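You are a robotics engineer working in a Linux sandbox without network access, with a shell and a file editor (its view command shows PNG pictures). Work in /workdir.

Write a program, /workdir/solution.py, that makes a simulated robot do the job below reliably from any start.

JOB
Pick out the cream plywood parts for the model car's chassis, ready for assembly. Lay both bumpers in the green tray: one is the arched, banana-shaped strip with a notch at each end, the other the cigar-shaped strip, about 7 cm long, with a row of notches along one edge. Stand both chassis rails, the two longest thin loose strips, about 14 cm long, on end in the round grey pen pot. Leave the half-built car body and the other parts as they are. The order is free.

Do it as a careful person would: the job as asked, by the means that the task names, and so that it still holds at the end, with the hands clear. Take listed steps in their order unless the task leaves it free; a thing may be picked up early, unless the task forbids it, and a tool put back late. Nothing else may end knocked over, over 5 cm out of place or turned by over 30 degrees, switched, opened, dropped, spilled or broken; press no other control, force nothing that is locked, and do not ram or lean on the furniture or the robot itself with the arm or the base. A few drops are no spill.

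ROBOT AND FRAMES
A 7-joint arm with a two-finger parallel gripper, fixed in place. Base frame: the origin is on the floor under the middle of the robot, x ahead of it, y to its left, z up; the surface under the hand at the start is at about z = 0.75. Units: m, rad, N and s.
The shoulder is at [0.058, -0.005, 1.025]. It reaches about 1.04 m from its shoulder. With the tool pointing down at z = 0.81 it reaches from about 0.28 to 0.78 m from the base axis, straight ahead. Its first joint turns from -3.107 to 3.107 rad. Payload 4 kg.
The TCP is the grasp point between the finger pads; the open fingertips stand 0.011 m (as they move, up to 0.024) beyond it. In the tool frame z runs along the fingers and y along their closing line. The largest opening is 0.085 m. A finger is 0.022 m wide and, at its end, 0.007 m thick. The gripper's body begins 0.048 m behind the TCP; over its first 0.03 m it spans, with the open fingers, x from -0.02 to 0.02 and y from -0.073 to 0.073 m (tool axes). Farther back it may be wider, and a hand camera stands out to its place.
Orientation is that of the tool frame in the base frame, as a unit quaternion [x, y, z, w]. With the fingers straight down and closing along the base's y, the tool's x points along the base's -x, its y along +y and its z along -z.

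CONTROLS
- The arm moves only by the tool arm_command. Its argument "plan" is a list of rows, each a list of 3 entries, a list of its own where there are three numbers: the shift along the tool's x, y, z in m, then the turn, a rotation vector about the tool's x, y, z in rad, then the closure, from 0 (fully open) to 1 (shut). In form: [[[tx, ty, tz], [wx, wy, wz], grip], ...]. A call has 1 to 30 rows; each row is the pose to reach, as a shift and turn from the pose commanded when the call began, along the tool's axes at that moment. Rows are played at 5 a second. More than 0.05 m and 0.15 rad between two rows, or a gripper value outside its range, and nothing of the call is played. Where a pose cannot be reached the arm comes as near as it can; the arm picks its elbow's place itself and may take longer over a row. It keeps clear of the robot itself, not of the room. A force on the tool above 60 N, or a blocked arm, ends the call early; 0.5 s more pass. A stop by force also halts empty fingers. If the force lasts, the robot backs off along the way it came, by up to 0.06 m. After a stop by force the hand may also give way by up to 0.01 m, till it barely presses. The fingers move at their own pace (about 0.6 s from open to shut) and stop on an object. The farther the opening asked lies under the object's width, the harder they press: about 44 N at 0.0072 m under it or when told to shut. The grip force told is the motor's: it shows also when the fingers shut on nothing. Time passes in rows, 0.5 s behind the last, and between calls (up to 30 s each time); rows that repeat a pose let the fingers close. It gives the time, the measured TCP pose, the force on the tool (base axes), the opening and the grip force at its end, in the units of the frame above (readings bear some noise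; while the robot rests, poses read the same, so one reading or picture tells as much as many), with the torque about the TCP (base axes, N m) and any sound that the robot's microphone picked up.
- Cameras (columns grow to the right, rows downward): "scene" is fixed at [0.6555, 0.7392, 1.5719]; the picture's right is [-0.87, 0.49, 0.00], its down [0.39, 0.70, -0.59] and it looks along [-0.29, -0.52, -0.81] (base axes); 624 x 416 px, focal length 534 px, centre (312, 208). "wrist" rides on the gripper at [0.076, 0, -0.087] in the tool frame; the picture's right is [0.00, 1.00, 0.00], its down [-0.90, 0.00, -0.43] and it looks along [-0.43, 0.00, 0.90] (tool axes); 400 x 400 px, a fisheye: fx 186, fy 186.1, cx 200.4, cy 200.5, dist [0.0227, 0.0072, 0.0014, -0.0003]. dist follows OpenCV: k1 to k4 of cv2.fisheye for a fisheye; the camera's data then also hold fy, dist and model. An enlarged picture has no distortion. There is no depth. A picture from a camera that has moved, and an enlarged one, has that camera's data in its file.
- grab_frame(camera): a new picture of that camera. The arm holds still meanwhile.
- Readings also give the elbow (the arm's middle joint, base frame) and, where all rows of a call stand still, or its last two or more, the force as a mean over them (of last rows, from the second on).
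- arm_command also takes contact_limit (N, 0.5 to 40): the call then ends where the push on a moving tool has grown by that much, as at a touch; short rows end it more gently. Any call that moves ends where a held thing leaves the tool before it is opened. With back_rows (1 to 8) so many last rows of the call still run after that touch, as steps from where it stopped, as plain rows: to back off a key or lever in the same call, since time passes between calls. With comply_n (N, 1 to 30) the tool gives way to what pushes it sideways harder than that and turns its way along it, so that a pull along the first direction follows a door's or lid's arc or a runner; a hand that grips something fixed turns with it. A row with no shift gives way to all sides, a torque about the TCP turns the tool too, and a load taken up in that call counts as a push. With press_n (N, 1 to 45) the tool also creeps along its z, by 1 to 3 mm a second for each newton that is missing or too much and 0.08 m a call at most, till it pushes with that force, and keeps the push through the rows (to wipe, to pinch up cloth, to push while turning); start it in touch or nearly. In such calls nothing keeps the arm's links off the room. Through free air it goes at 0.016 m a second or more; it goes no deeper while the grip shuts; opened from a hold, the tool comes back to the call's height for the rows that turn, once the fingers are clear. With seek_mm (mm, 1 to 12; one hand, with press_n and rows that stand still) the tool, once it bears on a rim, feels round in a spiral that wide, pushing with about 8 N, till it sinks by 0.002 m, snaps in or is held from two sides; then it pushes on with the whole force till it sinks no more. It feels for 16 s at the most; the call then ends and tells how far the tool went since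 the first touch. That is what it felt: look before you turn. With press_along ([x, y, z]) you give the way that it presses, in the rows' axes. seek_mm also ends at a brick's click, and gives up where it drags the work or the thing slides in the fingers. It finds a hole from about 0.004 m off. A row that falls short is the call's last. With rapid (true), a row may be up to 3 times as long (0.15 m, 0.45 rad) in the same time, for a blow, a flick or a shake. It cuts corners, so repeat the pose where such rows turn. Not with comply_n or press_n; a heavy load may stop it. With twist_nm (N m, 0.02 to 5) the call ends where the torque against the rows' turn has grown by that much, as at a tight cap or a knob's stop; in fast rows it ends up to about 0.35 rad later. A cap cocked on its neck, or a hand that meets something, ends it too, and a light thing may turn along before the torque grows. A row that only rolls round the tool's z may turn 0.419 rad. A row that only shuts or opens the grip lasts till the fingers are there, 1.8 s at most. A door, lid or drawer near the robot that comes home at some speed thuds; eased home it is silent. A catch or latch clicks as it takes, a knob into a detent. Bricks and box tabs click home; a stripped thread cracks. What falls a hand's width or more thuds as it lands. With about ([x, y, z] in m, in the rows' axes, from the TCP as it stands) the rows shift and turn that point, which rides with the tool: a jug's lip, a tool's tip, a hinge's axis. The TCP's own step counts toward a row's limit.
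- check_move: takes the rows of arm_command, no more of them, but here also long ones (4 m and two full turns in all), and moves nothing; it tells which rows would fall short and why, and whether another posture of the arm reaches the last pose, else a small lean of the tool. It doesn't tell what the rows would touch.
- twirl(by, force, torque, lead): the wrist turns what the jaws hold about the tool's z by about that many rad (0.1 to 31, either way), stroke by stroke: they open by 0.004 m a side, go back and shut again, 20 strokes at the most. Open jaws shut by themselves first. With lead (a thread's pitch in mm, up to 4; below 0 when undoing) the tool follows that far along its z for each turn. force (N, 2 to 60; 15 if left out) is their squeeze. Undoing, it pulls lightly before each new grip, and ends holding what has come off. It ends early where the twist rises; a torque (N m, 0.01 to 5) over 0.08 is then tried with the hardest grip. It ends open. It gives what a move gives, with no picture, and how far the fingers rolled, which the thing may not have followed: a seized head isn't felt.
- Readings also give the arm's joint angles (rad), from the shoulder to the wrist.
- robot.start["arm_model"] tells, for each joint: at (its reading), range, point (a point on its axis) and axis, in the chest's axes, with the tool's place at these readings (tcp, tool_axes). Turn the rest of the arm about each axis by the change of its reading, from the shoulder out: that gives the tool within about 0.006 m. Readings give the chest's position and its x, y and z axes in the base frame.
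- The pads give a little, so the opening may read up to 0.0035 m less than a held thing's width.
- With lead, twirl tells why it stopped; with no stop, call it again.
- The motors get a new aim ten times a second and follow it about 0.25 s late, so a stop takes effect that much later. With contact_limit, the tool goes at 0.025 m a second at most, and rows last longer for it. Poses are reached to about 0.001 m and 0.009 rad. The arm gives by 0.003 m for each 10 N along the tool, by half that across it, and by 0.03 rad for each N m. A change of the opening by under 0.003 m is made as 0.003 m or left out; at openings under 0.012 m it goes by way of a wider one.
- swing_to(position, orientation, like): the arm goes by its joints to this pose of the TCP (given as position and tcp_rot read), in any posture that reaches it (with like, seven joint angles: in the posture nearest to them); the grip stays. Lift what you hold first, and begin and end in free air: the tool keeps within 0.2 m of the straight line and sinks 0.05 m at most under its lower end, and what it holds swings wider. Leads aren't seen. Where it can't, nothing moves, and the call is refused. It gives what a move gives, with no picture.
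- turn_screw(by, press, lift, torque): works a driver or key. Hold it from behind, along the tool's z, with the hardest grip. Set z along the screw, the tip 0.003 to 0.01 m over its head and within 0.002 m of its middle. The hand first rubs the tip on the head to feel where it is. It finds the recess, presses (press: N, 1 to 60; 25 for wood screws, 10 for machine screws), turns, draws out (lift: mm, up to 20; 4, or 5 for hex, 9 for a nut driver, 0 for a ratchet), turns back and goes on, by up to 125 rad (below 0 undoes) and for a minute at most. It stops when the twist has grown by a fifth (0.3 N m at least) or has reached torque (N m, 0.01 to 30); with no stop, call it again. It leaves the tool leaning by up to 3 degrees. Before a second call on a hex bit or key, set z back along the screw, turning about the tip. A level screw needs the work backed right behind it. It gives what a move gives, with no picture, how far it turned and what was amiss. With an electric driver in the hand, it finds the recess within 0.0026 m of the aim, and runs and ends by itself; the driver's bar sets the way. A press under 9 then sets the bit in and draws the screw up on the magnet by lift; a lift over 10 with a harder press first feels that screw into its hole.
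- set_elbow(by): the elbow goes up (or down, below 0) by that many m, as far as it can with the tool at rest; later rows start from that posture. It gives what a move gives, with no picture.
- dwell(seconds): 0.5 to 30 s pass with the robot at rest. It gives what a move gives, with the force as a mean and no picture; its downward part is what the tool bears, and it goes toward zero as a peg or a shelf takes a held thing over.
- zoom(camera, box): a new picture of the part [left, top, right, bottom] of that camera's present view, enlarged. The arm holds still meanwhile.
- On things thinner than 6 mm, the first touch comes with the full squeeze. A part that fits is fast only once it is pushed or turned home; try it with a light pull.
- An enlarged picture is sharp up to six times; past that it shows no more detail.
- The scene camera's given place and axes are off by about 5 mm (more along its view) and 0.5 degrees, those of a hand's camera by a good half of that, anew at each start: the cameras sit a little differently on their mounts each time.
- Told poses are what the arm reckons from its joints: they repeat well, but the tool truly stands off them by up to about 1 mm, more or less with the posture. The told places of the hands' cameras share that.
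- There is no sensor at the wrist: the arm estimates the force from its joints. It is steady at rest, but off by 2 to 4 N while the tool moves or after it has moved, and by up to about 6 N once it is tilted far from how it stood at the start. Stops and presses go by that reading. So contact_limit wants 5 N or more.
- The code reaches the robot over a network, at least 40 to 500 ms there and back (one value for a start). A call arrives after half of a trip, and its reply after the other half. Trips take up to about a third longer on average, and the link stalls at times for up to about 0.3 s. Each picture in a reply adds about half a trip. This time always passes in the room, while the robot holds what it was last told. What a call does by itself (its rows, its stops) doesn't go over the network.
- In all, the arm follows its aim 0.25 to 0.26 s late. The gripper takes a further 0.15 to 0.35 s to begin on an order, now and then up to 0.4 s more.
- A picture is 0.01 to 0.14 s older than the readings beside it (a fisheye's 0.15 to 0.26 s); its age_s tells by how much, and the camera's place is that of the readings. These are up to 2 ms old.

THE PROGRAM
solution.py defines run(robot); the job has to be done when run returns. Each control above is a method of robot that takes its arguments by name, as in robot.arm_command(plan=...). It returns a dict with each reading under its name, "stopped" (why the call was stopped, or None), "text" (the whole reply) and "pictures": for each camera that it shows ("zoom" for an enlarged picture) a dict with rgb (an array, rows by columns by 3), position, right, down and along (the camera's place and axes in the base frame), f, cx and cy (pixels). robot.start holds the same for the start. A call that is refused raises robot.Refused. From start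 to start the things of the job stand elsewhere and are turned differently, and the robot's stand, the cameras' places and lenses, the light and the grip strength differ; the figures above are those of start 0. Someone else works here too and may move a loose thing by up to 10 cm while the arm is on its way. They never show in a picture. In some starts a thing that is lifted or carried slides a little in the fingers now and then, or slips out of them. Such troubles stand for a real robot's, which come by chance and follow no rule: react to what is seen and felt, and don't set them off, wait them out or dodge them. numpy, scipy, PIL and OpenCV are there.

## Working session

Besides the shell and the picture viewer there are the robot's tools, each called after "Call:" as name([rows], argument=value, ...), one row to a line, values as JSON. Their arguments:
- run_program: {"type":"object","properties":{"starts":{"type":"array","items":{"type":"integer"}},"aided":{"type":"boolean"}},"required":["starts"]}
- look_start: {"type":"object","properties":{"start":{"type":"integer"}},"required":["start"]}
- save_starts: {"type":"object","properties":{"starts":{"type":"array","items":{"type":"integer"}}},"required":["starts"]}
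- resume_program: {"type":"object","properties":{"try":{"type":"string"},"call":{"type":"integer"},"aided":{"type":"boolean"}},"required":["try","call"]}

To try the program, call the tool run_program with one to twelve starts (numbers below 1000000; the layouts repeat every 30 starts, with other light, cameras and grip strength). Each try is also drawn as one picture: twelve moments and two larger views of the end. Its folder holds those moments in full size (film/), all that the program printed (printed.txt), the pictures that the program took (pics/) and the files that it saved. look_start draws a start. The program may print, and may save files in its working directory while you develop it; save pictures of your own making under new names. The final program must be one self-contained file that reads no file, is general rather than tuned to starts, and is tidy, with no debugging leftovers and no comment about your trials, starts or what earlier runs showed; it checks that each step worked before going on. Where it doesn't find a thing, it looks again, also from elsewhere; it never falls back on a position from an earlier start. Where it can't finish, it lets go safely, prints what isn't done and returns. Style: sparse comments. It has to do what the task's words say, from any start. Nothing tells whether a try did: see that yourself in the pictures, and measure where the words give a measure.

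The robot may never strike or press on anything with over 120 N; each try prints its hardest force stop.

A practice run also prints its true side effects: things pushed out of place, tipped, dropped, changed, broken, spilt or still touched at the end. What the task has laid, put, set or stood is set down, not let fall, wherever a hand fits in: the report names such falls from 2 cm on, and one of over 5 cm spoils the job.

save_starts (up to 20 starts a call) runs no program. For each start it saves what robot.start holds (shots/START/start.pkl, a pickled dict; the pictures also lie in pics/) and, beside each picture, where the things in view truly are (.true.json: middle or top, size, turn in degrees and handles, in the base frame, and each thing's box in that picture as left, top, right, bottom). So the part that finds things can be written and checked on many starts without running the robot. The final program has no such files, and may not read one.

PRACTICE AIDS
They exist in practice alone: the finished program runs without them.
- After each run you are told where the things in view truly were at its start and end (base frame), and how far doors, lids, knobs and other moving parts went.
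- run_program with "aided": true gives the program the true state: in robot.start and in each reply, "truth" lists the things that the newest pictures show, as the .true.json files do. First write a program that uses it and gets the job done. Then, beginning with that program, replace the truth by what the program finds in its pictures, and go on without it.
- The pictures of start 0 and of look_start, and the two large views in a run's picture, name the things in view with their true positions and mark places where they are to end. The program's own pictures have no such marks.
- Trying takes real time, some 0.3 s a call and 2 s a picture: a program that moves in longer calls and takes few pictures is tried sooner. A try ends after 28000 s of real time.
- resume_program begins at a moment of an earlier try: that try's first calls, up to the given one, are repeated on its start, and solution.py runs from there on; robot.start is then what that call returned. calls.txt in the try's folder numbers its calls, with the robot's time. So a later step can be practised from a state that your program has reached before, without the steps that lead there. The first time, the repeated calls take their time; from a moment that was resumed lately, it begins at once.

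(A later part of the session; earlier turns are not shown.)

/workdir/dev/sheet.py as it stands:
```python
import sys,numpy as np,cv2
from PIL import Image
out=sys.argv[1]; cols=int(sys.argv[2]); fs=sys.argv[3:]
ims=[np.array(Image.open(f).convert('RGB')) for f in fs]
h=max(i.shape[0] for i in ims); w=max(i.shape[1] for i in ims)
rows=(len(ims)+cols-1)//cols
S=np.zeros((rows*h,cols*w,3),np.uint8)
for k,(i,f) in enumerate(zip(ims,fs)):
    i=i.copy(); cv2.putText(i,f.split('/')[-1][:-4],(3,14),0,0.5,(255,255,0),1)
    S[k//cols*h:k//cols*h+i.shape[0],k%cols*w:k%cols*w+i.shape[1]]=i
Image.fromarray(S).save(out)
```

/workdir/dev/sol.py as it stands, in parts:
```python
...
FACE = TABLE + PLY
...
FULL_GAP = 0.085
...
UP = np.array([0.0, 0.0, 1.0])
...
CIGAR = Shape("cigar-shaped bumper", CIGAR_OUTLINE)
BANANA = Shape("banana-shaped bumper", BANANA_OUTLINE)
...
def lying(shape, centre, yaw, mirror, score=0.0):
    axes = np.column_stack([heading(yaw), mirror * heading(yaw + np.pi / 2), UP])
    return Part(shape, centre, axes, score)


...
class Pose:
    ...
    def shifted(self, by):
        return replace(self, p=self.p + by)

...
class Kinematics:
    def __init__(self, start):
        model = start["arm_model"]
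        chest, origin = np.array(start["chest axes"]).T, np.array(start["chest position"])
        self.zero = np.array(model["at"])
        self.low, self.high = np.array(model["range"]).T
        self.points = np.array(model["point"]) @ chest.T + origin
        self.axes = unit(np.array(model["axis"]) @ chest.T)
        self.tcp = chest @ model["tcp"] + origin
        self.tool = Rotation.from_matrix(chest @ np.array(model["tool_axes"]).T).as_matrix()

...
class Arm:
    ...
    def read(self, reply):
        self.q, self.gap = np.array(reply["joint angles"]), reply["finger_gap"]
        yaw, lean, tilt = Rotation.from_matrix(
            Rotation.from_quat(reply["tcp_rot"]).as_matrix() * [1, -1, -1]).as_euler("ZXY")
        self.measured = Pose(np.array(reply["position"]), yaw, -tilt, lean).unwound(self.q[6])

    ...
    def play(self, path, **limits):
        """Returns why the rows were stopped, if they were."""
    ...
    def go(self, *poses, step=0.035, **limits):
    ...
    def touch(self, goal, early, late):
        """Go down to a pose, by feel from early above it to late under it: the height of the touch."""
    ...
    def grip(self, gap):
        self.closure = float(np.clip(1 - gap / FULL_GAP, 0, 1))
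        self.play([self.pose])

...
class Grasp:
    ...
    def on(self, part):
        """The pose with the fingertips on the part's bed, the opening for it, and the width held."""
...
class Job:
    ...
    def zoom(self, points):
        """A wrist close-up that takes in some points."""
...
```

```bash
cd /workdir; cut -c1-200 runs/003_start0/printed.txt | head -70; echo ------; cut -c1-200 runs/004_start0/printed.txt | head -90
```

```text
[{'name': 'front bumper', 'centre': [0.577, 0.403, 0.751], 'size': [0.071, 0.016, 0.003], 'yaw': 33.0, 'tilt': 0, 'foot_top_z': [0.75, 0.753]}, {'name': 'rear bumper', 'centre': [0.571, 0.444, 0.751],
5.20 times; it has an f, cx and cy of its own {'position': array([0.6555, 0.7392, 1.5719]), 'right': array([-0.8725,  0.4886,  0.    ]), 'down': array([ 0.394 ,  0.7036, -0.5913]), 'along': array([-0.
1.63 times; it has an f, cx and cy of its own {'position': array([0.3723, 0.0987, 1.1656]), 'right': array([-7.0e-04,  1.0e+00,  1.7e-03]), 'down': array([ 9.024e-01, -1.000e-04,  4.310e-01]), 'along'
1.52 times; it has an f, cx and cy of its own {'position': array([0.3723, 0.0988, 1.1656]), 'right': array([-7.0e-04,  1.0e+00,  1.6e-03]), 'down': array([ 9.023e-01, -1.000e-04,  4.310e-01]), 'along'
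move t 3.8 stop None p [0.5767, 0.4231, 0.9189] F [0.5, -0.5, -1.3] gap 0.0851 0.0 q [0.49, 1.11, -0.836, 0.604, 0.724, 1.602, 2.827] []
t: 3.8
position: [0.5767, 0.4231, 0.9189]
tcp_rot: [-0.301, 0.954, 0.0, -0.004]
ft_force: [0.5, -0.5, -1.3]
wrist_torque: [-0.01, -0.04, -0.11]
finger_gap: 0.0851
grasp_force: 0.0
joint angles: [0.49, 1.11, -0.836, 0.604, 0.724, 1.602, 2.827]
elbow: [0.3941, 0.1701, 1.216]
joints allow a turn about the tool's z of: [6.109, -0.175]
chest position: [0.0, 0.0001, 1.0247]
chest axes: [[1.0, 0.0, 0.0], [0.0, 1.0, 0.0], [0.0, 0.0, 1.0]]
taken
move t 6.6 stop None p [0.5347, 0.2585, 0.9408] F [1.3, 0.9, -0.6] gap 0.0851 0.1 q [-0.066, 1.068, -1.454, 1.286, 1.056, 1.607, 3.06] []
move t 8.6 stop None p [0.5343, 0.2588, 0.8308] F [1.5, 0.2, -0.9] gap 0.0304 0.0 q [-0.075, 1.206, -1.354, 1.428, 1.175, 1.428, 2.976] []
move t 10.3 stop None p [0.5341, 0.2589, 0.7821] F [0.7, -0.2, -1.0] gap 0.0304 0.0 q [-0.072, 1.278, -1.311, 1.463, 1.243, 1.361, 2.943] []
move t 13.7 stop stopped in row 12: the force on the tool changed by as much as was asked; the commanded pose now lies on the row's line, as far along as the tool got p [0.5345, 0.2585, 0.7734] F [0.9
t: 13.7
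position: [0.5345, 0.2585, 0.7734]
tcp_rot: [-0.53, 0.848, -0.001, -0.002]
ft_force: [0.9, 0.5, 0.3]
wrist_torque: [-0.16, 0.12, 0.01]
finger_gap: 0.0304
grasp_force: 0.5
joint angles: [-0.072, 1.286, -1.299, 1.464, 1.251, 1.346, 2.941]
elbow: [0.4611, -0.0391, 1.148]
joints allow a turn about the tool's z of: [6.283, -0.175]
chest position: [0.0, 0.0001, 1.0247]
chest axes: [[1.0, 0.0, 0.0], [0.0, 1.0, 0.0], [0.0, 0.0, 1.0]]
stopped in row 12: the force on the tool changed by as much as was asked; the commanded pose now lies on the row's line, as far along as the tool got
dwell t 15.3 stop None p [0.5346, 0.2585, 0.7734] F [0.9, 0.7, 0.0] gap 0.0304 0.0 q [-0.072, 1.288, -1.299, 1.464, 1.251, 1.346, 2.941] []
move t 16.4 stop None p [0.5347, 0.2584, 0.7748] F [1.2, -0.1, -0.8] gap 0.0304 0.1 q [-0.072, 1.285, -1.3, 1.464, 1.25, 1.347, 2.943] []
move t 17.4 stop None p [0.5347, 0.2585, 0.7756] F [0.7, 0.3, -1.0] gap 0.0304 0.0 q [-0.072, 1.285, -1.3, 1.464, 1.248, 1.349, 2.943] []
move t 18.4 stop None p [0.5348, 0.2585, 0.7767] F [1.1, -0.4, -1.6] gap 0.0304 0.0 q [-0.072, 1.283, -1.3, 1.463, 1.246, 1.351, 2.943] []
move t 19.6 stop None p [0.5347, 0.2587, 0.8264] F [1.2, 0.4, -1.1] gap 0.0304 0.1 q [-0.075, 1.204, -1.34, 1.431, 1.171, 1.412, 2.978] []
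[ 0.08353139  0.18561762 -0.11196805  2.14834583 -0.10587597  0.31317248
  0.20378973] 7.535246178280963e-06
move t 21.7 stop None p [0.5343, 0.2581, 0.9762] F [1.6, -0.5, -2.1] gap 0.0304 0.2 q [-0.052, 1.072, -1.555, 1.218, 1.093, 1.728, 3.061] []
swing t 30.7 stop None p [0.4997, 0.0998, 0.9498] F [1.6, 1.1, -1.3] gap 0.0304 0.0 q [0.058, 0.187, -0.141, 2.147, -0.093, 0.314, 0.188] []
t: 30.7
position: [0.4997, 0.0998, 0.9498]
tcp_rot: [0.958, 0.144, 0.244, -0.038]
ft_force: [1.6, 1.1, -1.3]
wrist_torque: [-0.16, 0.04, 0.08]
finger_gap: 0.0304
grasp_force: 0.0
joint angles: [0.058, 0.187, -0.141, 2.147, -0.093, 0.314, 0.188]
elbow: [0.138, -0.001, 1.4378]
chest position: [0.0, 0.0001, 1.0247]
chest axes: [[1.0, 0.0, 0.0], [0.0, 1.0, 0.0], [0.0, 0.0, 1.0]]
[0.49980751 0.10057617 0.95008028]
move t 31.9 stop None p [0.4995, 0.1, 0.9001] F [2.6, 1.1, -1.1] gap 0.0304 0.1 q [0.061, 0.298, -0.147, 2.227, -0.093, 0.124, 0.197] []
{'stopped': None, 'text': 'would fall short: row 2 (row 2: joint 4 at its end (1 is at the shoulder); short by 0.102 m and 0.0 rad; no clear posture reaches the last pose from here)', 'would fall shor
------
ik (np.float64(0.9617188150846261), array([ 0.36396254,  0.42314777,  0.00847256,  2.08494435, -1.87932032,
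        0.59983546, -2.22780705]), np.float64(1.358609433666863e-05))
swing t 14.6 stop None p [0.5198, 0.3498, 0.9801] F [0.9, 0.9, 0.4] gap 0.0851 0.0 q [0.333, 0.426, -0.031, 2.086, -1.887, 0.59, -2.204] []
ik (np.float64(0.7845057169788263), array([ 0.45696177,  0.42254199,  0.13176467,  2.0863617 ,  1.27262876,
       -0.64903867, -0.68704983]), np.float64(1.6426667011202498e-05))
swing t 24.7 stop None p [0.52, 0.3501, 0.9801] F [2.0, 0.0, -1.8] gap 0.0851 0.1 q [0.419, 0.422, 0.079, 2.087, 1.257, -0.627, -0.667] []
move t 26.4 stop None p [0.5201, 0.3501, 0.9804] F [1.8, 0.1, -1.7] gap 0.0255 0.0 q [0.419, 0.422, 0.079, 2.087, 1.257, -0.627, -0.668] []
ik (np.float64(0.02726035590520932), array([ 0.74532616,  0.70463196,  0.02306628,  1.2516509 ,  0.0067051 ,
        1.01212321, -0.12166682]), np.float64(8.415271812950954e-07))
swing t 32.1 stop None p [0.5216, 0.4102, 0.9219] F [3.0, -0.3, -1.1] gap 0.0255 0.1 q [0.735, 0.705, -0.003, 1.251, 0.031, 1.011, -0.143] []
ik (np.float64(0.0873870183282419), array([ 0.67193572,  0.65508359,  0.00437574,  1.34699269,  0.00916359,
        0.96523945, -0.06281829]), np.float64(7.842948649447362e-05))
swing t 33.4 stop None p [0.5274, 0.3688, 0.9224] F [2.0, 0.6, -2.0] gap 0.0255 0.2 q [0.663, 0.653, -0.016, 1.351, 0.026, 0.96, -0.08] []
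ik (np.float64(0.16618419055515535), array([ 1.43891094,  0.18584007, -0.05695298,  2.12287368,  0.21789587,
        0.73362151, -1.03871726]), np.float64(2.832820993858908e-07))
swing t 37.3 stop None p [0.1278, 0.3394, 0.9218] F [2.1, 1.5, 0.2] gap 0.0255 0.1 q [1.396, 0.188, -0.105, 2.122, 0.229, 0.733, -1.049] []
ik (np.float64(0.11966205483162781), array([ 0.41985429,  0.42318813, -0.06345716,  1.76539629,  0.00387517,
        0.7807242 ,  0.1324845 ]), np.float64(5.4267316370955665e-05))
swing t 41.7 stop None p [0.486, 0.2243, 0.9218] F [1.0, 0.5, -1.1] gap 0.0255 0.0 q [0.417, 0.424, -0.07, 1.766, 0.009, 0.78, 0.127] []
ik (np.float64(0.38052982195251706), array([ 0.20983593,  0.31453153,  0.04797857,  1.8688357 , -0.66382117,
        0.75037546,  1.3975814 ]), np.float64(6.406728778362507e-07))
swing t 46.4 stop None p [0.5101, 0.2074, 0.9759] F [1.2, 0.7, -1.1] gap 0.0255 0.0 q [0.206, 0.316, 0.044, 1.871, -0.667, 0.747, 1.4] []
move t 48.2 stop None p [0.5099, 0.2073, 0.8055] F [1.3, 0.5, 0.1] gap 0.0283 0.0 q [-0.058, 0.688, -0.325, 2.047, -1.082, 0.246, 1.986] []
move t 49.4 stop None p [0.5098, 0.2073, 0.7807] F [2.2, 0.1, -0.5] gap 0.0283 0.2 q [-0.124, 0.771, -0.422, 2.054, -1.201, 0.147, 2.149] []
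move t 51.7 stop stopped in row 8: the force on the tool changed by as much as was asked; the commanded pose now lies on the row's line, as far along as the tool got p [0.5096, 0.2072, 0.7759] F [0.5,
touch [-0.00023405 -0.00020216 -0.00027053]
move t 52.7 stop None p [0.5098, 0.2074, 0.7759] F [0.8, -0.2, -0.2] gap 0.0283 0.0 q [-0.145, 0.792, -0.456, 2.054, -1.208, 0.119, 2.168] []
move t 54.0 stop None p [0.51, 0.2074, 0.7767] F [1.6, -1.0, 0.8] gap 0.0129 44.7 q [-0.147, 0.792, -0.456, 2.054, -1.208, 0.119, 2.168] []
move t 55.8 stop None p [0.5099, 0.2073, 0.8064] F [1.5, 1.1, -1.7] gap 0.0129 43.8 q [-0.04, 0.681, -0.3, 2.047, -1.115, 0.262, 2.014] []
move t 58.4 stop None p [0.5095, 0.2083, 1.0268] F [1.4, -0.3, -1.9] gap 0.0129 43.4 q [0.215, 0.25, 0.049, 1.775, -0.574, 0.876, 1.267] []
rail dir [ 0.05939117 -0.16317591 -0.98480775]
ik (np.float64(0.48052766610621644), array([ 0.32455771,  0.69712874, -0.02473954,  1.33800804, -0.91007808,
        1.27684082, -1.20619535]), np.float64(7.490877694712937e-07))
swing t 67.4 stop None p [0.499, 0.4074, 1.0085] F [1.7, 0.3, -1.2] gap 0.0129 44.0 q [0.328, 0.702, -0.021, 1.326, -0.906, 1.285, -1.211] []
move t 69.7 stop None p [0.4985, 0.4076, 0.8982] F [1.4, -1.0, -0.8] gap 0.0129 43.9 q [0.305, 0.848, -0.059, 1.447, -0.97, 1.112, -0.99] []
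move t 73.3 stop stopped in row 13: the force on the tool changed by as much as was asked; the commanded pose now lies on the row's line, as far along as the tool got p [0.4986, 0.4074, 0.883] F [2.4,
touch [2.33255850e-04 1.55098690e-04 7.54952908e-01]
move t 74.9 stop None p [0.4986, 0.4074, 0.883] F [2.3, 1.3, -0.9] gap 0.0336 0.0 q [0.304, 0.873, -0.063, 1.452, -0.977, 1.093, -0.965] []
move t 76.0 stop None p [0.5137, 0.3635, 0.9224] F [1.4, 1.0, -0.7] gap 0.0336 0.1 q [0.232, 0.812, -0.038, 1.424, -0.925, 1.206, -0.997] []
move t 77.8 stop None p [0.5139, 0.3637, 1.0213] F [2.2, 0.8, -0.6] gap 0.0336 0.0 q [0.243, 0.688, -0.024, 1.311, -0.878, 1.358, -1.19] []
```

```bash
cd /workdir; python3 - <<'E'
import pickle, cv2, numpy as np
log=pickle.load(open('/workdir/runs/005_start0/log.pkl','rb'))
for n in range(0,45):
    name,kw,r=log[n]
    if isinstance(r,dict) and r.get('pictures'):
        print(n,name,[ (x['name'],x.get('centre'),x.get('yaw')) for x in r['truth'] if 'pot' in x['name'] or 'bumper' in x['name']])
ims=[]
for n in (19,23,25,34,40,46,63,69,82,88,230,233,234,244,271,272):
    r=log[n][2]; p=list(r['pictures'].values())[0]
    im=cv2.resize(np.ascontiguousarray(p['rgb'][...,:3][...,::-1]),(400,400)); cv2.putText(im,str(n),(5,20),0,0.7,(0,255,255),2); ims.append(im)
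cv2.imwrite('/tmp/s.png',np.vstack([np.hstack(ims[i:i+4]) for i in range(0,16,4)]))
E
```

```text
0 start [('front bumper', [0.577, 0.403, 0.751], 33.0), ('rear bumper', [0.571, 0.444, 0.751], -4.0), ('pen pot', [0.497, 0.411, 0.799], -54.0)]
1 grab_frame [('front bumper', [0.577, 0.403, 0.751], 33.0), ('rear bumper', [0.571, 0.444, 0.751], -4.0), ('pen pot', [0.497, 0.411, 0.799], -54.0)]
2 zoom [('front bumper', [0.577, 0.403, 0.751], 33.0), ('rear bumper', [0.571, 0.444, 0.751], -4.0), ('pen pot', [0.497, 0.411, 0.799], -54.0)]
3 zoom [('front bumper', [0.577, 0.403, 0.751], 33.0), ('rear bumper', [0.571, 0.444, 0.751], -4.0), ('pen pot', [0.497, 0.411, 0.799], -54.0)]
4 zoom [('front bumper', [0.577, 0.403, 0.751], 33.0), ('rear bumper', [0.571, 0.444, 0.751], -4.0), ('pen pot', [0.497, 0.411, 0.799], -54.0)]
5 zoom [('front bumper', [0.577, 0.403, 0.751], 33.0), ('rear bumper', [0.571, 0.444, 0.751], -4.0), ('pen pot', [0.497, 0.411, 0.799], -54.0)]
9 zoom [('front bumper', [0.577, 0.403, 0.751], 33.0), ('rear bumper', [0.571, 0.444, 0.751], -4.0), ('pen pot', [0.497, 0.411, 0.799], -54.0)]
11 zoom [('front bumper', [0.577, 0.403, 0.751], 33.0), ('rear bumper', [0.571, 0.444, 0.751], -4.0), ('pen pot', [0.497, 0.411, 0.799], -54.0)]
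12 grab_frame [('front bumper', [0.577, 0.403, 0.751], 33.0), ('rear bumper', [0.571, 0.444, 0.751], -4.0), ('pen pot', [0.497, 0.411, 0.799], -54.0)]
13 zoom [('front bumper', [0.577, 0.403, 0.751], 33.0), ('rear bumper', [0.571, 0.444, 0.751], -4.0), ('pen pot', [0.497, 0.411, 0.799], -54.0)]
15 grab_frame [('front bumper', [0.577, 0.403, 0.751], 33.0), ('rear bumper', [0.571, 0.444, 0.751], -4.0), ('pen pot', [0.497, 0.411, 0.799], -54.0)]
16 zoom [('front bumper', [0.577, 0.403, 0.751], 33.0), ('rear bumper', [0.571, 0.444, 0.751], -4.0), ('pen pot', [0.497, 0.411, 0.799], -54.0)]
18 grab_frame [('front bumper', [0.577, 0.403, 0.751], 33.0), ('rear bumper', [0.571, 0.444, 0.751], -4.0), ('pen pot', [0.497, 0.411, 0.799], -54.0)]
19 zoom [('front bumper', [0.577, 0.403, 0.751], 33.0), ('rear bumper', [0.571, 0.444, 0.751], -4.0), ('pen pot', [0.497, 0.411, 0.799], -54.0)]
23 grab_frame [('front bumper', [0.577, 0.403, 0.751], 33.0), ('rear bumper', [0.571, 0.444, 0.751], -4.0), ('pen pot', [0.438, 0.434, 0.799], -55.0)]
25 zoom [('front bumper', [0.577, 0.403, 0.751], 33.0), ('rear bumper', [0.571, 0.444, 0.751], -4.0), ('pen pot', [0.425, 0.439, 0.799], -56.0)]
33 grab_frame [('front bumper', [0.572, 0.41, 0.751], 35.0), ('rear bumper', [0.57, 0.445, 0.751], -1.0), ('pen pot', [0.425, 0.439, 0.799], -56.0)]
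34 zoom [('front bumper', [0.572, 0.41, 0.751], 35.0), ('rear bumper', [0.57, 0.445, 0.751], -1.0), ('pen pot', [0.425, 0.439, 0.799], -56.0)]
38 grab_frame [('front bumper', [0.572, 0.41, 0.751], 35.0), ('rear bumper', [0.57, 0.445, 0.751], -1.0), ('pen pot', [0.425, 0.439, 0.799], -56.0)]
40 zoom [('front bumper', [0.572, 0.41, 0.751], 35.0), ('rear bumper', [0.57, 0.445, 0.751], -1.0), ('pen pot', [0.425, 0.439, 0.799], -56.0)]
```

View /tmp/s.png

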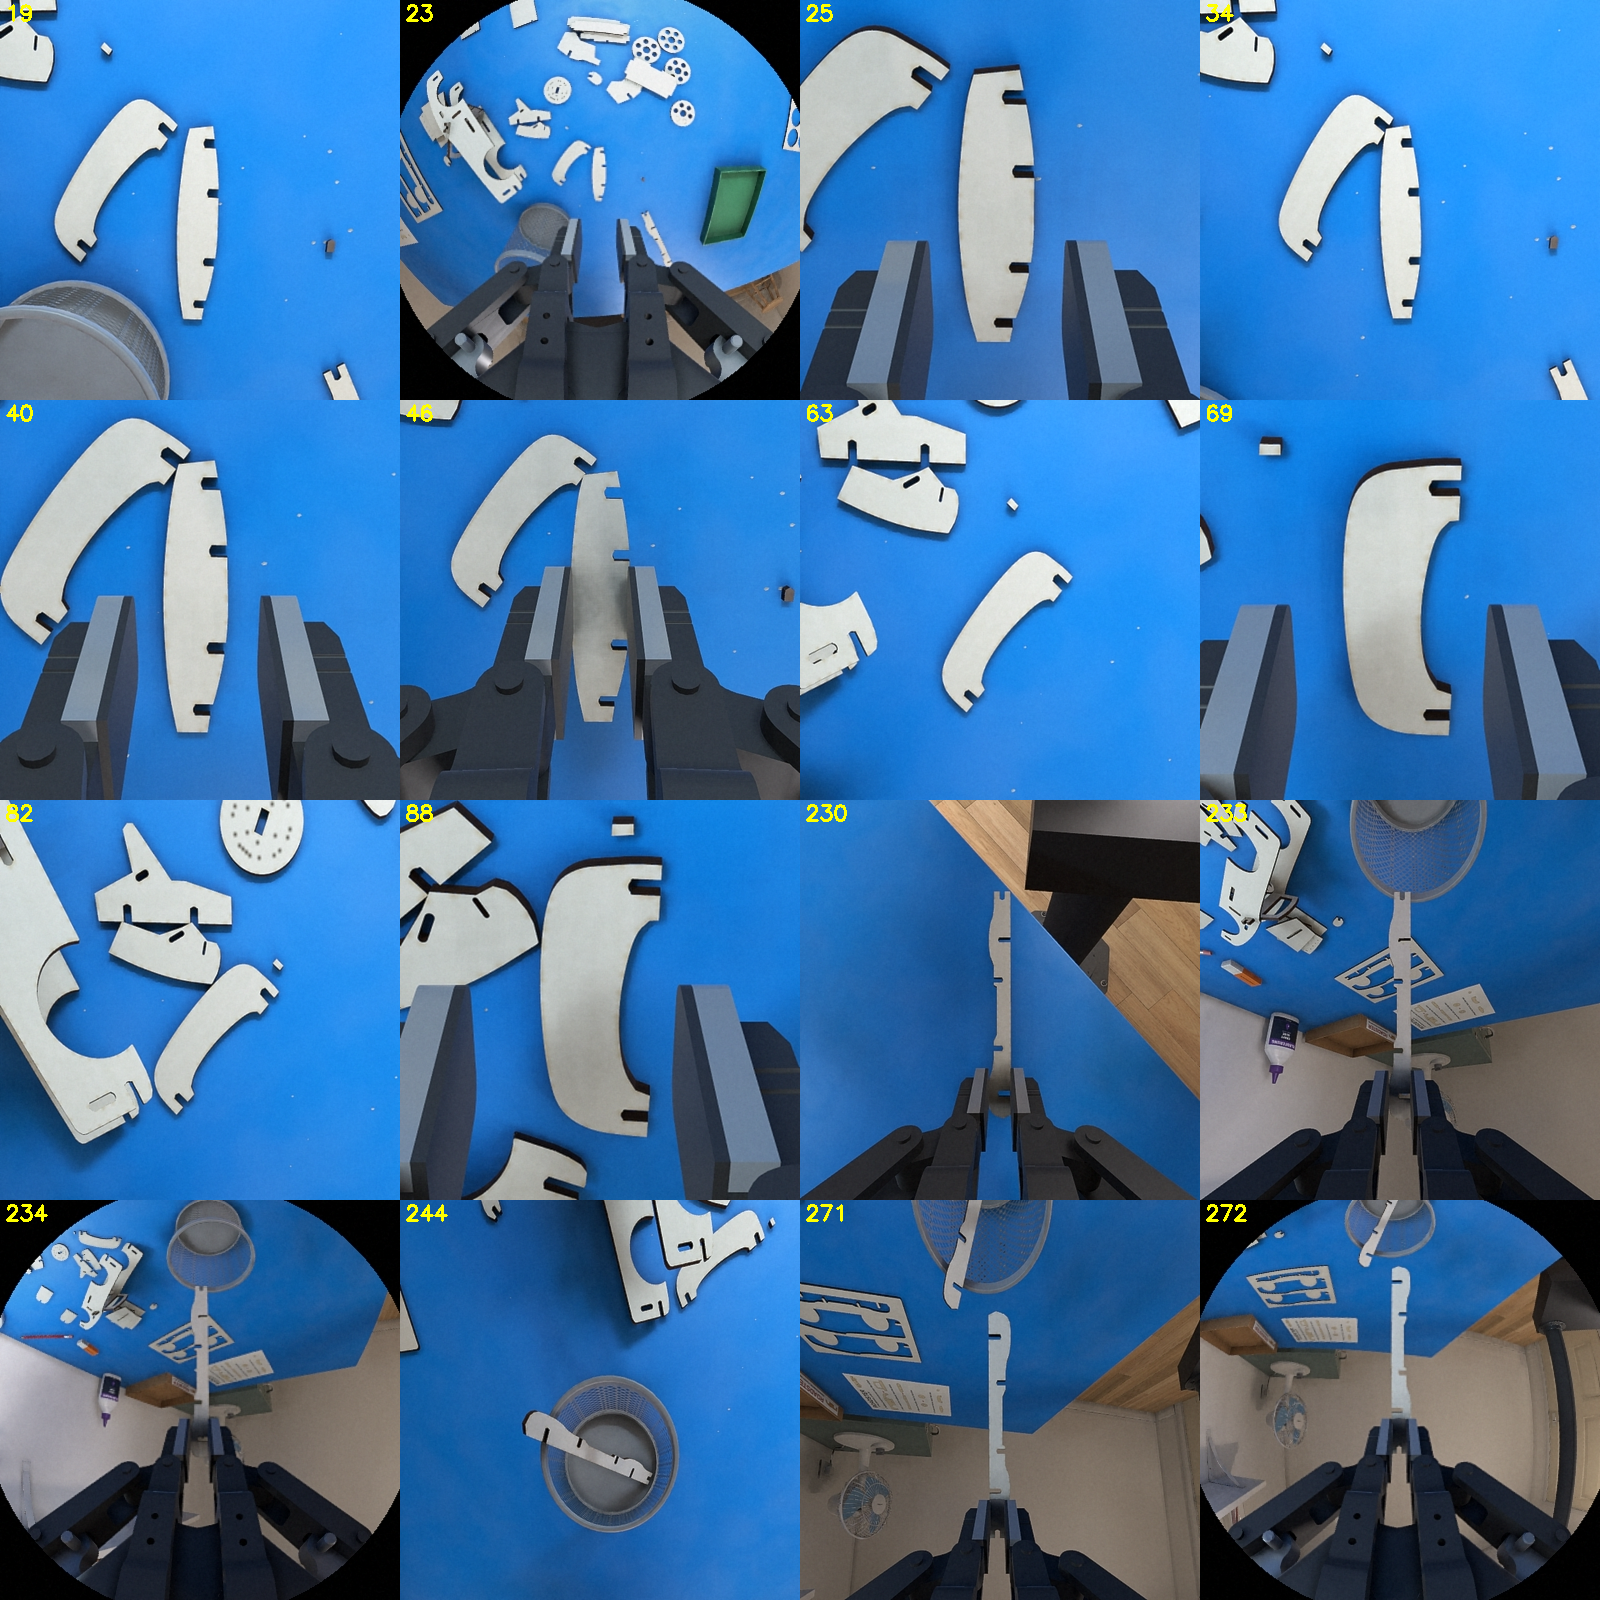

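```bash
cd /workdir; sed -n 20,34p runs/005_start0/calls.txt | cut -c1-200; cat > dev/x1.py <<'E'

def run(robot):
    arm = Arm.__new__(Arm); arm.robot = robot; arm.load=None
    def show(tag, r): print(tag, r['t'], r['position'], r['ft_force'], r['finger_gap'], r['grasp_force'], r['stopped'])
    def pic(tag):
        r = robot.zoom(camera='wrist', box=[165, 195, 235, 265]); cv2.imwrite(f'x_{tag}.png', r['pictures']['zoom']['rgb'][..., ::-1])
        print([(x['name'], x.get('centre'), x.get('yaw'), x.get('tilt'), x.get('foot_top_z')) for x in r['truth'] if 'bumper' in x['name']])
    pic('a')
    show('shut', robot.arm_command(plan=[[[0,0,0],[0,0,0],1.0]]))
    pic('b')
    show('up', robot.arm_command(plan=[[[0,0,-0.007],[0,0,0],1.0],[[0,0,-0.015],[0,0,0],1.0]]))
    pic('c')
E
cat dev/sol.py dev/x1.py > solution.py
```

```text
20 47.7 s check_move
21 49.0 s arm_command
22 51.2 s arm_command
23 51.3 s grab_frame
24 53.5 s arm_command
25 53.6 s zoom
26 54.5 s arm_command
27 55.7 s arm_command
28 58.3 s arm_command
29 59.9 s arm_command
30 61.1 s arm_command
31 63.1 s arm_command
32 64.8 s arm_command
33 64.9 s grab_frame
34 67.2 s zoom
```

Call:
resume_program(try="005_start0", call=28, aided=true)

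```text
start 0: the program ran to its end; ended at 62 s after 5 calls; force stops 0; side effects: none; picture: runs/006_start0/film.png
truly, at the start (base frame, m): front bumper middle [0.577, 0.403, 0.751], turned 33.0 degrees; parts tray top [0.658, 0.207, 0.751], turned 40.0 degrees; rear bumper middle [0.571, 0.444, 0.751], turned -4.0 degrees; chassis rail middle [0.535, 0.259, 0.751], turned 64.0 degrees; pen pot middle [0.497, 0.411, 0.799], turned -54.0 degrees; chassis rail middle [0.177, 0.374, 0.751], turned -85.0 degrees; parts tray middle [0.658, 0.207, 0.758], turned 40.0 degrees
truly, at the end (base frame, m): front bumper middle [0.582, 0.398, 0.751], turned 44.0 degrees; parts tray top [0.658, 0.207, 0.751], turned 40.0 degrees; rear bumper middle [0.571, 0.444, 0.751], turned -4.0 degrees; pen pot middle [0.425, 0.439, 0.799], turned -56.0 degrees; chassis rail middle [0.177, 0.374, 0.751], turned -85.0 degrees; dashboard middle [0.583, 0.5, 0.751], turned -64.0 degrees; seat side middle [0.684, 0.435, 0.751], turned -23.0 degrees; hub disc middle [0.636, 0.497, 0.751], turned 15.0 degrees; wing mirror middle [0.668, 0.47, 0.751], turned -71.0 degrees; console rib middle [0.601, 0.516, 0.751], turned -54.0 degrees; knock-out middle [0.688, 0.371, 0.751], turned 51.0 degrees; knock-out middle [0.691, 0.362, 0.751], turned 51.0 degrees; floor plate middle [0.704, 0.423, 0.754], turned -78.0 degrees; spoked wheel middle [0.697, 0.369, 0.751], turned 51.0 degrees; side panel middle [0.562, 0.549, 0.807], turned 63.0 degrees; seat side middle [0.687, 0.501, 0.751], turned -90.0 degrees
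[('front bumper', [0.577, 0.403, 0.751], 33.0, 0, [0.75, 0.753]), ('rear bumper', [0.571, 0.444, 0.751], -4.0, 0, [0.75, 0.753])]
shut 59.9 [0.5842, 0.4097, 0.7773] [1.0, 1.4, 4.1] 0.0 34.0 None
[('front bumper', [0.582, 0.399, 0.751], 44.0, 0, [0.75, 0.753]), ('rear bumper', [0.571, 0.444, 0.751], -4.0, 0, [0.75, 0.753])]
up 61.2 [0.5844, 0.4091, 0.7885] [2.5, 1.3, -3.0] 0.0 35.5 stopped in row 2: the held thing left the tool; the commanded pose is now the measured one
[('front bumper', [0.582, 0.398, 0.751], 44.0, 0, [0.75, 0.753]), ('rear bumper', [0.571, 0.444, 0.751], -4.0, 0, [0.75, 0.753])]
```

```bash
cd /workdir; ls runs/006_start0; python3 dev/sheet.py /tmp/s.png 3 runs/006_start0/x_a.png runs/006_start0/x_b.png runs/006_start0/x_c.png
```

```text
calls.txt
film
film.png
pics
printed.txt
solution.py
x_a.png
x_b.png
x_c.png
```

View /tmp/s.png

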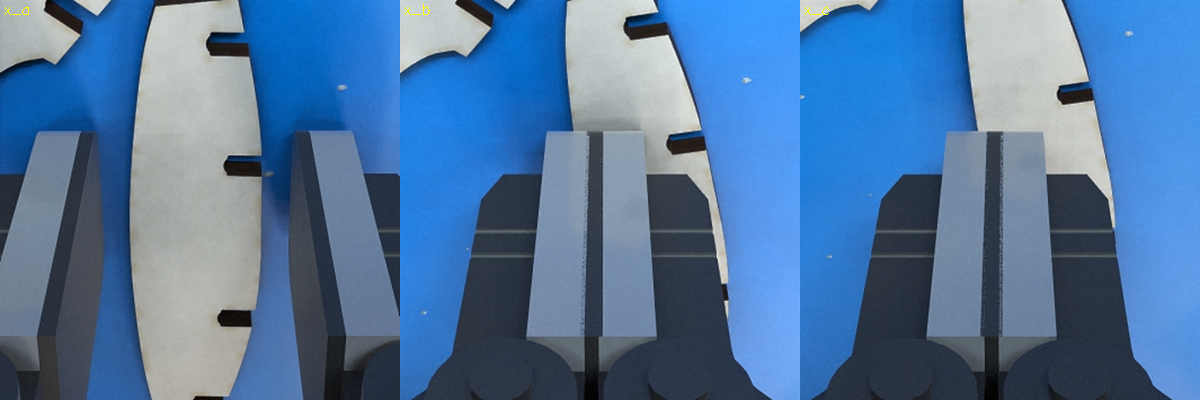

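```bash
cd /workdir; cat > dev/x1.py <<'E'

def run(robot):
    def show(tag, r): print(tag, r['t'], r['position'], r['ft_force'], r['finger_gap'], r['grasp_force'], r['stopped'])
    g0 = 0.7105882308062386
    # gentle, stepwise close
    for gap in (0.0145, 0.011, 0.0):
        show(f'to {gap}', robot.arm_command(plan=[[[0,0,0],[0,0,0],1 - gap / 0.085]]))
    show('up', robot.arm_command(plan=[[[0,0,-0.007],[0,0,0],1.0],[[0,0,-0.015],[0,0,0],1.0]]))
E
cat dev/sol.py dev/x1.py > solution.py
```

```text
(no output)
```

Call:
resume_program(try="005_start0", call=28, aided=true)

```text
start 0: the program ran to its end; ended at 68 s after 4 calls; force stops 0; side effects: none; picture: runs/007_start0/film.png
truly, at the start (base frame, m): front bumper middle [0.577, 0.403, 0.751], turned 33.0 degrees; parts tray top [0.658, 0.207, 0.751], turned 40.0 degrees; rear bumper middle [0.571, 0.444, 0.751], turned -4.0 degrees; chassis rail middle [0.535, 0.259, 0.751], turned 64.0 degrees; pen pot middle [0.497, 0.411, 0.799], turned -54.0 degrees; chassis rail middle [0.177, 0.374, 0.751], turned -85.0 degrees; parts tray middle [0.658, 0.207, 0.758], turned 40.0 degrees
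truly, at the end (base frame, m): front bumper middle [0.577, 0.404, 0.751], turned 33.0 degrees; parts tray top [0.658, 0.207, 0.751], turned 40.0 degrees; rear bumper middle [0.571, 0.444, 0.751], turned -4.0 degrees; pen pot middle [0.425, 0.439, 0.799], turned -56.0 degrees; chassis rail middle [0.177, 0.374, 0.751], turned -85.0 degrees; dashboard middle [0.583, 0.5, 0.751], turned -64.0 degrees; seat side middle [0.684, 0.435, 0.751], turned -23.0 degrees; hub disc middle [0.636, 0.497, 0.751], turned 15.0 degrees; wing mirror middle [0.668, 0.47, 0.751], turned -71.0 degrees; console rib middle [0.601, 0.516, 0.751], turned -54.0 degrees; knock-out middle [0.688, 0.371, 0.751], turned 51.0 degrees; knock-out middle [0.691, 0.362, 0.751], turned 51.0 degrees; floor plate middle [0.704, 0.423, 0.754], turned -78.0 degrees; spoked wheel middle [0.697, 0.369, 0.751], turned 51.0 degrees; side panel middle [0.562, 0.549, 0.807], turned 63.0 degrees; seat side middle [0.687, 0.501, 0.751], turned -90.0 degrees
to 0.0145 59.7 [0.5842, 0.4091, 0.7767] [0.3, 0.1, 1.8] 0.0145 0.4 None
to 0.011 61.0 [0.5845, 0.4091, 0.7776] [0.3, 0.8, 2.9] 0.0103 0.0 None
to 0.0 66.7 [0.5845, 0.4091, 0.7774] [2.0, 1.4, 3.5] 0.0 11.3 None
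up 67.8 [0.5851, 0.4094, 0.7888] [2.4, -0.2, -1.7] 0.0005 2.0 stopped in row 2: the held thing left the tool; the commanded pose is now the measured one
```

```bash
cd /workdir; python3 - <<'E'
import pickle
log=pickle.load(open('/workdir/runs/005_start0/log.pkl','rb'))
s=log[0][2]
open('/workdir/dev/model0.py','w').write('MODEL0 = '+repr({k:s[k] for k in ('arm_model','chest axes','chest position')})+'\n')
E
head -c 600 dev/model0.py; cat > dev/x1.py <<'E'

def run(robot):
    robot.start.update({k: v for k, v in MODEL0.items() if k not in robot.start})
    arm = Arm(robot); arm.closure = 0.7105882308062386
    last = {}
    real = robot.arm_command
    class R:
        Refused = robot.Refused
        def arm_command(s, **kw):
            r = real(**kw); last.update(r); return r
    arm.robot = R()
    def st(): return f"z={arm.measured.p[2]:.4f} Fz={last['ft_force'][2]} gap={arm.gap} g={last['grasp_force']}"
    base = arm.pose
    part = lying(CIGAR, np.array([0.578, 0.4045, FACE]), np.radians(33.7), 1)
    def trial(tag, part, tilt, press, along=0.0):
        pose, gap, width = Grasp(along, 1, np.radians(tilt), 0.0).on(part)
        arm.go(arm.pose.shifted(0.012 * UP), pose.shifted(0.012 * UP))
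        h = arm.touch(pose, 0.003, 0.004)
        a = st()
        if press: arm.play([arm.pose.shifted(-press * UP)])
        b = st()
        arm.grip(width - 0.003)
        print(tag, tilt, press, 'touch', h, '|', a, '|', b, '|', st(), flush=True)
        arm.grip(gap)
    empty = replace(part, centre=part.centre + [0.02, -0.04, 0])
    trial('empty', empty, -5, 0)
    for tilt, press in ((0, 0), (5, 0), (10, 0), (-10, 0), (18, 0), (0, 0.002), (-5, 0.002)):
        trial('part', part, tilt, press)
E
cat dev/sol.py dev/model0.py dev/x1.py > solution.py
```

```text
MODEL0 = {'arm_model': {'at': [-0.45972, 0.36652, -1.01578, 1.48336, 0.31102, 1.46259, 2.58221], 'range': [[-3.05433, 3.05433], [-2.19911, 2.19911], [-3.05433, 3.05433], [0.03491, 2.53073], [-3.05433, 3.05433], [-2.04204, 2.04204], [-3.05433, 3.05433]], 'point': [[0.06, 0.0, -0.1284], [0.0576, -0.0048, 0.0], [0.1224, -0.044, 0.1964], [0.1869, -0.0722, 0.3947], [0.3595, 0.043, 0.3745], [0.4487, 0.099, 0.3632], [0.4488, 0.0994, 0.1957]], 'axis': [[0.0, 0.0, 1.0], [0.4436, 0.8962, 0.0], [-0.3212, 0.159, -0.9336], [-0.4773, 0.8242, 0.3046], [-0.8428, -0.5275, 0.1066], [-0.5305, 0.8477, 0.0005], [-
```

Call:
resume_program(try="005_start0", call=28, aided=true)

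```text
start 0: the program ran to its end; ended at 122 s after 42 calls; force stops 0; side effects: none; picture: runs/008_start0/film.png
truly, at the start (base frame, m): front bumper middle [0.577, 0.403, 0.751], turned 33.0 degrees; parts tray top [0.658, 0.207, 0.751], turned 40.0 degrees; rear bumper middle [0.571, 0.444, 0.751], turned -4.0 degrees; chassis rail middle [0.535, 0.259, 0.751], turned 64.0 degrees; pen pot middle [0.497, 0.411, 0.799], turned -54.0 degrees; chassis rail middle [0.177, 0.374, 0.751], turned -85.0 degrees; parts tray middle [0.658, 0.207, 0.758], turned 40.0 degrees
truly, at the end (base frame, m): front bumper middle [0.579, 0.401, 0.751], turned 33.0 degrees; parts tray top [0.658, 0.207, 0.751], turned 40.0 degrees; rear bumper middle [0.571, 0.444, 0.751], turned -4.0 degrees; pen pot middle [0.425, 0.439, 0.799], turned -56.0 degrees; chassis rail middle [0.177, 0.374, 0.751], turned -85.0 degrees; dashboard middle [0.583, 0.5, 0.751], turned -64.0 degrees; seat side middle [0.684, 0.435, 0.751], turned -23.0 degrees; hub disc middle [0.636, 0.497, 0.751], turned 15.0 degrees; wing mirror middle [0.668, 0.47, 0.751], turned -71.0 degrees; console rib middle [0.601, 0.516, 0.751], turned -54.0 degrees; knock-out middle [0.688, 0.371, 0.751], turned 51.0 degrees; knock-out middle [0.691, 0.362, 0.751], turned 51.0 degrees; spoked wheel middle [0.697, 0.369, 0.751], turned 51.0 degrees; floor plate middle [0.704, 0.423, 0.754], turned -78.0 degrees; side panel middle [0.562, 0.549, 0.807], turned 63.0 degrees; seat side middle [0.687, 0.501, 0.751], turned -90.0 degrees
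empty -5 0 touch -0.0001635159661619312 | z=0.7748 Fz=-0.4 gap=0.0237 g=0.1 | z=0.7748 Fz=-0.4 gap=0.0237 g=0.1 | z=0.7751 Fz=-1.1 gap=0.0136 g=0.1
part 0 0 touch -0.00019649724287829073 | z=0.7739 Fz=-0.1 gap=0.0244 g=0.2 | z=0.7739 Fz=-0.1 gap=0.0244 g=0.2 | z=0.7742 Fz=-2.0 gap=0.0163 g=16.9
part 5 0 touch -0.0003635159661620202 | z=0.7746 Fz=0.6 gap=0.0248 g=0.2 | z=0.7746 Fz=0.6 gap=0.0248 g=0.2 | z=0.7750 Fz=1.2 gap=0.0163 g=16.2
part 10 0 touch -0.000140547259560031 | z=0.7755 Fz=0.5 gap=0.0248 g=0.3 | z=0.7755 Fz=0.5 gap=0.0248 g=0.3 | z=0.7759 Fz=1.3 gap=0.0163 g=16.4
part -10 0 touch -0.000340547259560009 | z=0.7753 Fz=0.3 gap=0.0244 g=0.1 | z=0.7753 Fz=0.3 gap=0.0244 g=0.1 | z=0.7757 Fz=1.2 gap=0.0161 g=16.6
part 18 0 touch -0.0005163176608519171 | z=0.7758 Fz=0.4 gap=0.0253 g=0.1 | z=0.7758 Fz=0.4 gap=0.0253 g=0.1 | z=0.7761 Fz=1.9 gap=0.0163 g=16.7
part 0 0.002 touch -9.649724287830175e-05 | z=0.7740 Fz=0.8 gap=0.0244 g=0.4 | z=0.7739 Fz=2.8 gap=0.0244 g=0.1 | z=0.7740 Fz=1.9 gap=0.0163 g=16.8
part -5 0.002 touch -0.0001635159661619312 | z=0.7748 Fz=-0.5 gap=0.0248 g=0.4 | z=0.7747 Fz=1.9 gap=0.0248 g=0.1 | z=0.7774 Fz=-0.5 gap=0.0147 g=0.1
```

```bash
cd /workdir; cat > dev/x1.py <<'E'

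def run(robot):
    robot.start.update({k: v for k, v in MODEL0.items() if k not in robot.start})
    arm = Arm(robot); arm.closure = 0.7105882308062386
    last = {}
    real = robot.arm_command
    class R:
        Refused = robot.Refused
        def arm_command(s, **kw):
            r = real(**kw); last.update(r); return r
    arm.robot = R()
    def st(z): return f"dz={1000 * (arm.measured.p[2] - z):.1f} Fz={last['ft_force'][2]} gap={arm.gap} g={last['grasp_force']}"
    def trial(part, tilt, along=0.0, lean=0, keep=False):
        pose, gap, width = Grasp(along, 1, np.radians(tilt), np.radians(lean)).on(part)
        arm.closure = 1 - gap / FULL_GAP
        arm.go(arm.pose.shifted(0.008 * UP), pose.shifted(0.008 * UP), pose.shifted(0.002 * UP), pose.shifted(-0.0003 * UP))
        z = pose.p[2]; a = st(z)
        arm.grip(width - 0.003); b = st(z); c = ''
        if last['grasp_force'] > 8:
            arm.grip(0); c = st(z)
        print(part.shape.name[:6], 'tilt', tilt, 'along', along, 'lean', lean, 'w %.4f' % width, '|', a, '|', b, '|', c, flush=True)
        if not keep: arm.grip(gap)
    cigar = lying(CIGAR, np.array([0.578, 0.4045, FACE]), np.radians(33.7), 1)
    trial(cigar, 0, keep=True)
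    by = np.array([-0.01, -0.06, 0]); p = arm.pose
    arm.go(p.shifted(0.02 * UP), p.shifted(0.02 * UP + by), p.shifted(by + 0.002 * UP), p.shifted(by), step=0.015); print('moved', arm.gap)
    arm.grip(0.025)
    cigar = replace(cigar, centre=cigar.centre + by)
    for tilt, along in ((-5, 0), (-3, 0), (-7, 0), (-5, -0.008), (5, 0.008), (0, 0.008), (0, -0.008), (-18, 0), (28, 0), (-28, 0), (-5, 0)):
        trial(cigar, tilt, along)
    banana = lying(BANANA, np.array([0.572, 0.4452, FACE]), np.radians(-3.7), 1)
    for tilt, along in ((0, 0), (5, 0), (10, 0), (18, 0), (-10, 0), (0, 0.008), (0, -0.008), (28, 0), (-5, 0), (0, 0.012)):
        trial(banana, tilt, along)
E
cat dev/sol.py dev/model0.py dev/x1.py > solution.py
```

```text
(no output)
```

Call:
resume_program(try="005_start0", call=28, aided=true)

```text
start 0: the program crashed; ended at 116 s after 38 calls; force stops 0; side effects: none; picture: runs/009_start0/film.png
truly, at the start (base frame, m): front bumper middle [0.577, 0.403, 0.751], turned 33.0 degrees; parts tray top [0.658, 0.207, 0.751], turned 40.0 degrees; rear bumper middle [0.571, 0.444, 0.751], turned -4.0 degrees; chassis rail middle [0.535, 0.259, 0.751], turned 64.0 degrees; pen pot middle [0.497, 0.411, 0.799], turned -54.0 degrees; chassis rail middle [0.177, 0.374, 0.751], turned -85.0 degrees; parts tray middle [0.658, 0.207, 0.758], turned 40.0 degrees
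truly, at the end (base frame, m): front bumper middle [0.567, 0.344, 0.751], turned 32.0 degrees; parts tray top [0.658, 0.207, 0.751], turned 40.0 degrees; rear bumper middle [0.571, 0.444, 0.751], turned -4.0 degrees; chassis rail middle [0.533, 0.267, 0.751], turned 63.0 degrees; pen pot middle [0.425, 0.439, 0.799], turned -56.0 degrees; chassis rail middle [0.177, 0.374, 0.751], turned -85.0 degrees; wood chip middle [0.604, 0.355, 0.751], turned -57.0 degrees; knock-out middle [0.688, 0.371, 0.751], turned 51.0 degrees; knock-out middle [0.691, 0.362, 0.751], turned 51.0 degrees; wood chip middle [0.606, 0.466, 0.751], turned -85.0 degrees; spoked wheel middle [0.697, 0.369, 0.751], turned 51.0 degrees; seat side middle [0.684, 0.435, 0.751], turned -23.0 degrees; dashboard middle [0.583, 0.5, 0.751], turned -64.0 degrees; floor plate middle [0.704, 0.423, 0.754], turned -78.0 degrees; wing mirror middle [0.668, 0.47, 0.751], turned -71.0 degrees; parts tray middle [0.658, 0.207, 0.758], turned 40.0 degrees
cigar- tilt 0 along 0.0 lean 0 w 0.0166 | dz=-0.2 Fz=0.3 gap=0.0237 g=0.1 | dz=0.1 Fz=0.0 gap=0.0163 g=17.3 | dz=0.1 Fz=0.0 gap=0.0163 g=44.2
moved 0.0163
cigar- tilt -5 along 0 lean 0 w 0.0166 | dz=0.0 Fz=-0.7 gap=0.0253 g=0.1 | dz=2.3 Fz=2.6 gap=0.012 g=2.2 | 
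cigar- tilt -3 along 0 lean 0 w 0.0166 | dz=-0.2 Fz=0.0 gap=0.0244 g=0.0 | dz=2.8 Fz=-0.7 gap=0.0147 g=0.1 | 
cigar- tilt -7 along 0 lean 0 w 0.0166 | dz=-0.4 Fz=2.1 gap=0.0248 g=0.0 | dz=0.0 Fz=1.7 gap=0.0161 g=17.2 | dz=0.0 Fz=1.9 gap=0.0161 g=43.9
cigar- tilt -5 along -0.008 lean 0 w 0.0166 | dz=0.7 Fz=3.3 gap=0.0248 g=0.3 | dz=2.2 Fz=4.9 gap=0.014 g=0.8 | 
cigar- tilt 5 along 0.008 lean 0 w 0.0166 | dz=-0.3 Fz=-0.5 gap=0.0248 g=0.2 | dz=0.2 Fz=-0.2 gap=0.0163 g=17.1 | dz=-0.1 Fz=0.1 gap=0.0163 g=43.5
cigar- tilt 0 along 0.008 lean 0 w 0.0166 | dz=-0.4 Fz=2.2 gap=0.0248 g=0.0 | dz=0.0 Fz=2.7 gap=0.0163 g=16.4 | dz=0.0 Fz=2.8 gap=0.0163 g=43.5
cigar- tilt 0 along -0.008 lean 0 w 0.0166 | dz=2.3 Fz=3.9 gap=0.0253 g=0.3 | dz=2.7 Fz=3.0 gap=0.0131 g=0.0 | 
cigar- tilt -18 along 0 lean 0 w 0.0166 | dz=-0.2 Fz=0.9 gap=0.0239 g=0.0 | dz=0.1 Fz=1.6 gap=0.0161 g=17.6 | dz=0.1 Fz=1.8 gap=0.0161 g=43.6
cigar- tilt 28 along 0 lean 0 w 0.0166 | dz=-0.2 Fz=-0.4 gap=0.0248 g=0.1 | dz=-0.0 Fz=1.7 gap=0.0163 g=16.4 | dz=-0.0 Fz=2.2 gap=0.0163 g=44.2
Traceback (most recent call last):
  File "solution.py", line 1272, in run
    trial(cigar, tilt, along)
    ~~~~~^^^^^^^^^^^^^^^^^^^^
  File "solution.py", line 1258, in trial
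    arm.go(arm.pose.shifted(0.008 * UP), pose.shifted(0.008 * UP), pose.shifted(0.002 * UP), pose.shifted(-0.0003 * UP))
    ~~~~~~^^^^^^^^^^^^^^^^^^^^^^^^^^^^^^^^^^^^^^^^^^^^^^^^^^^^^^^^^^^^^^^^^^^^^^^^^^^^^^^^^^^^^^^^^^^^^^^^^^^^^^^^^^^^^^
  File "solution.py", line 669, in go
    raise Mishap("the arm fell short")
<run_path>.Mishap: the arm fell short
```

```bash
cd /workdir; python3 - <<'E'
s=open('dev/x1.py').read()
a=s.index("    by = np.array")
s=s[:a]+'''    by = np.array([-0.09, -0.09, 0]); p = arm.pose
    arm.go(p.shifted(0.02 * UP), p.shifted(0.02 * UP + by), p.shifted(by + 0.002 * UP), p.shifted(by), step=0.015); print('moved', arm.gap)
    arm.grip(0.025)
    cigar = replace(cigar, centre=cigar.centre + by)
    for tilt, along, lean in ((-1, 0, 0), (1, 0, 0), (3, 0, 0), (0, -0.008, 0), (-2, 0, 0), (10, 0, 0), (10, 0, 5), (10, 0, -5), (10, 0.012, 0), (-10, -0.012, 0), (-5, 0, 0)):
        trial(cigar, tilt, along, lean)
    banana = lying(BANANA, np.array([0.572, 0.4452, FACE]), np.radians(-3.7), 1)
    for tilt, along in ((0, 0), (10, 0), (18, 0), (-10, 0), (0, 0.008), (0, -0.008), (10, 0.008), (10, -0.008), (28, 0), (5, 0), (0, 0.012), (10, 0.018), (-5, 0)):
        trial(banana, tilt, along)
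'''
open('dev/x1.py','w').write(s)
E
cat dev/sol.py dev/model0.py dev/x1.py > solution.py
```

```text
(no output)
```

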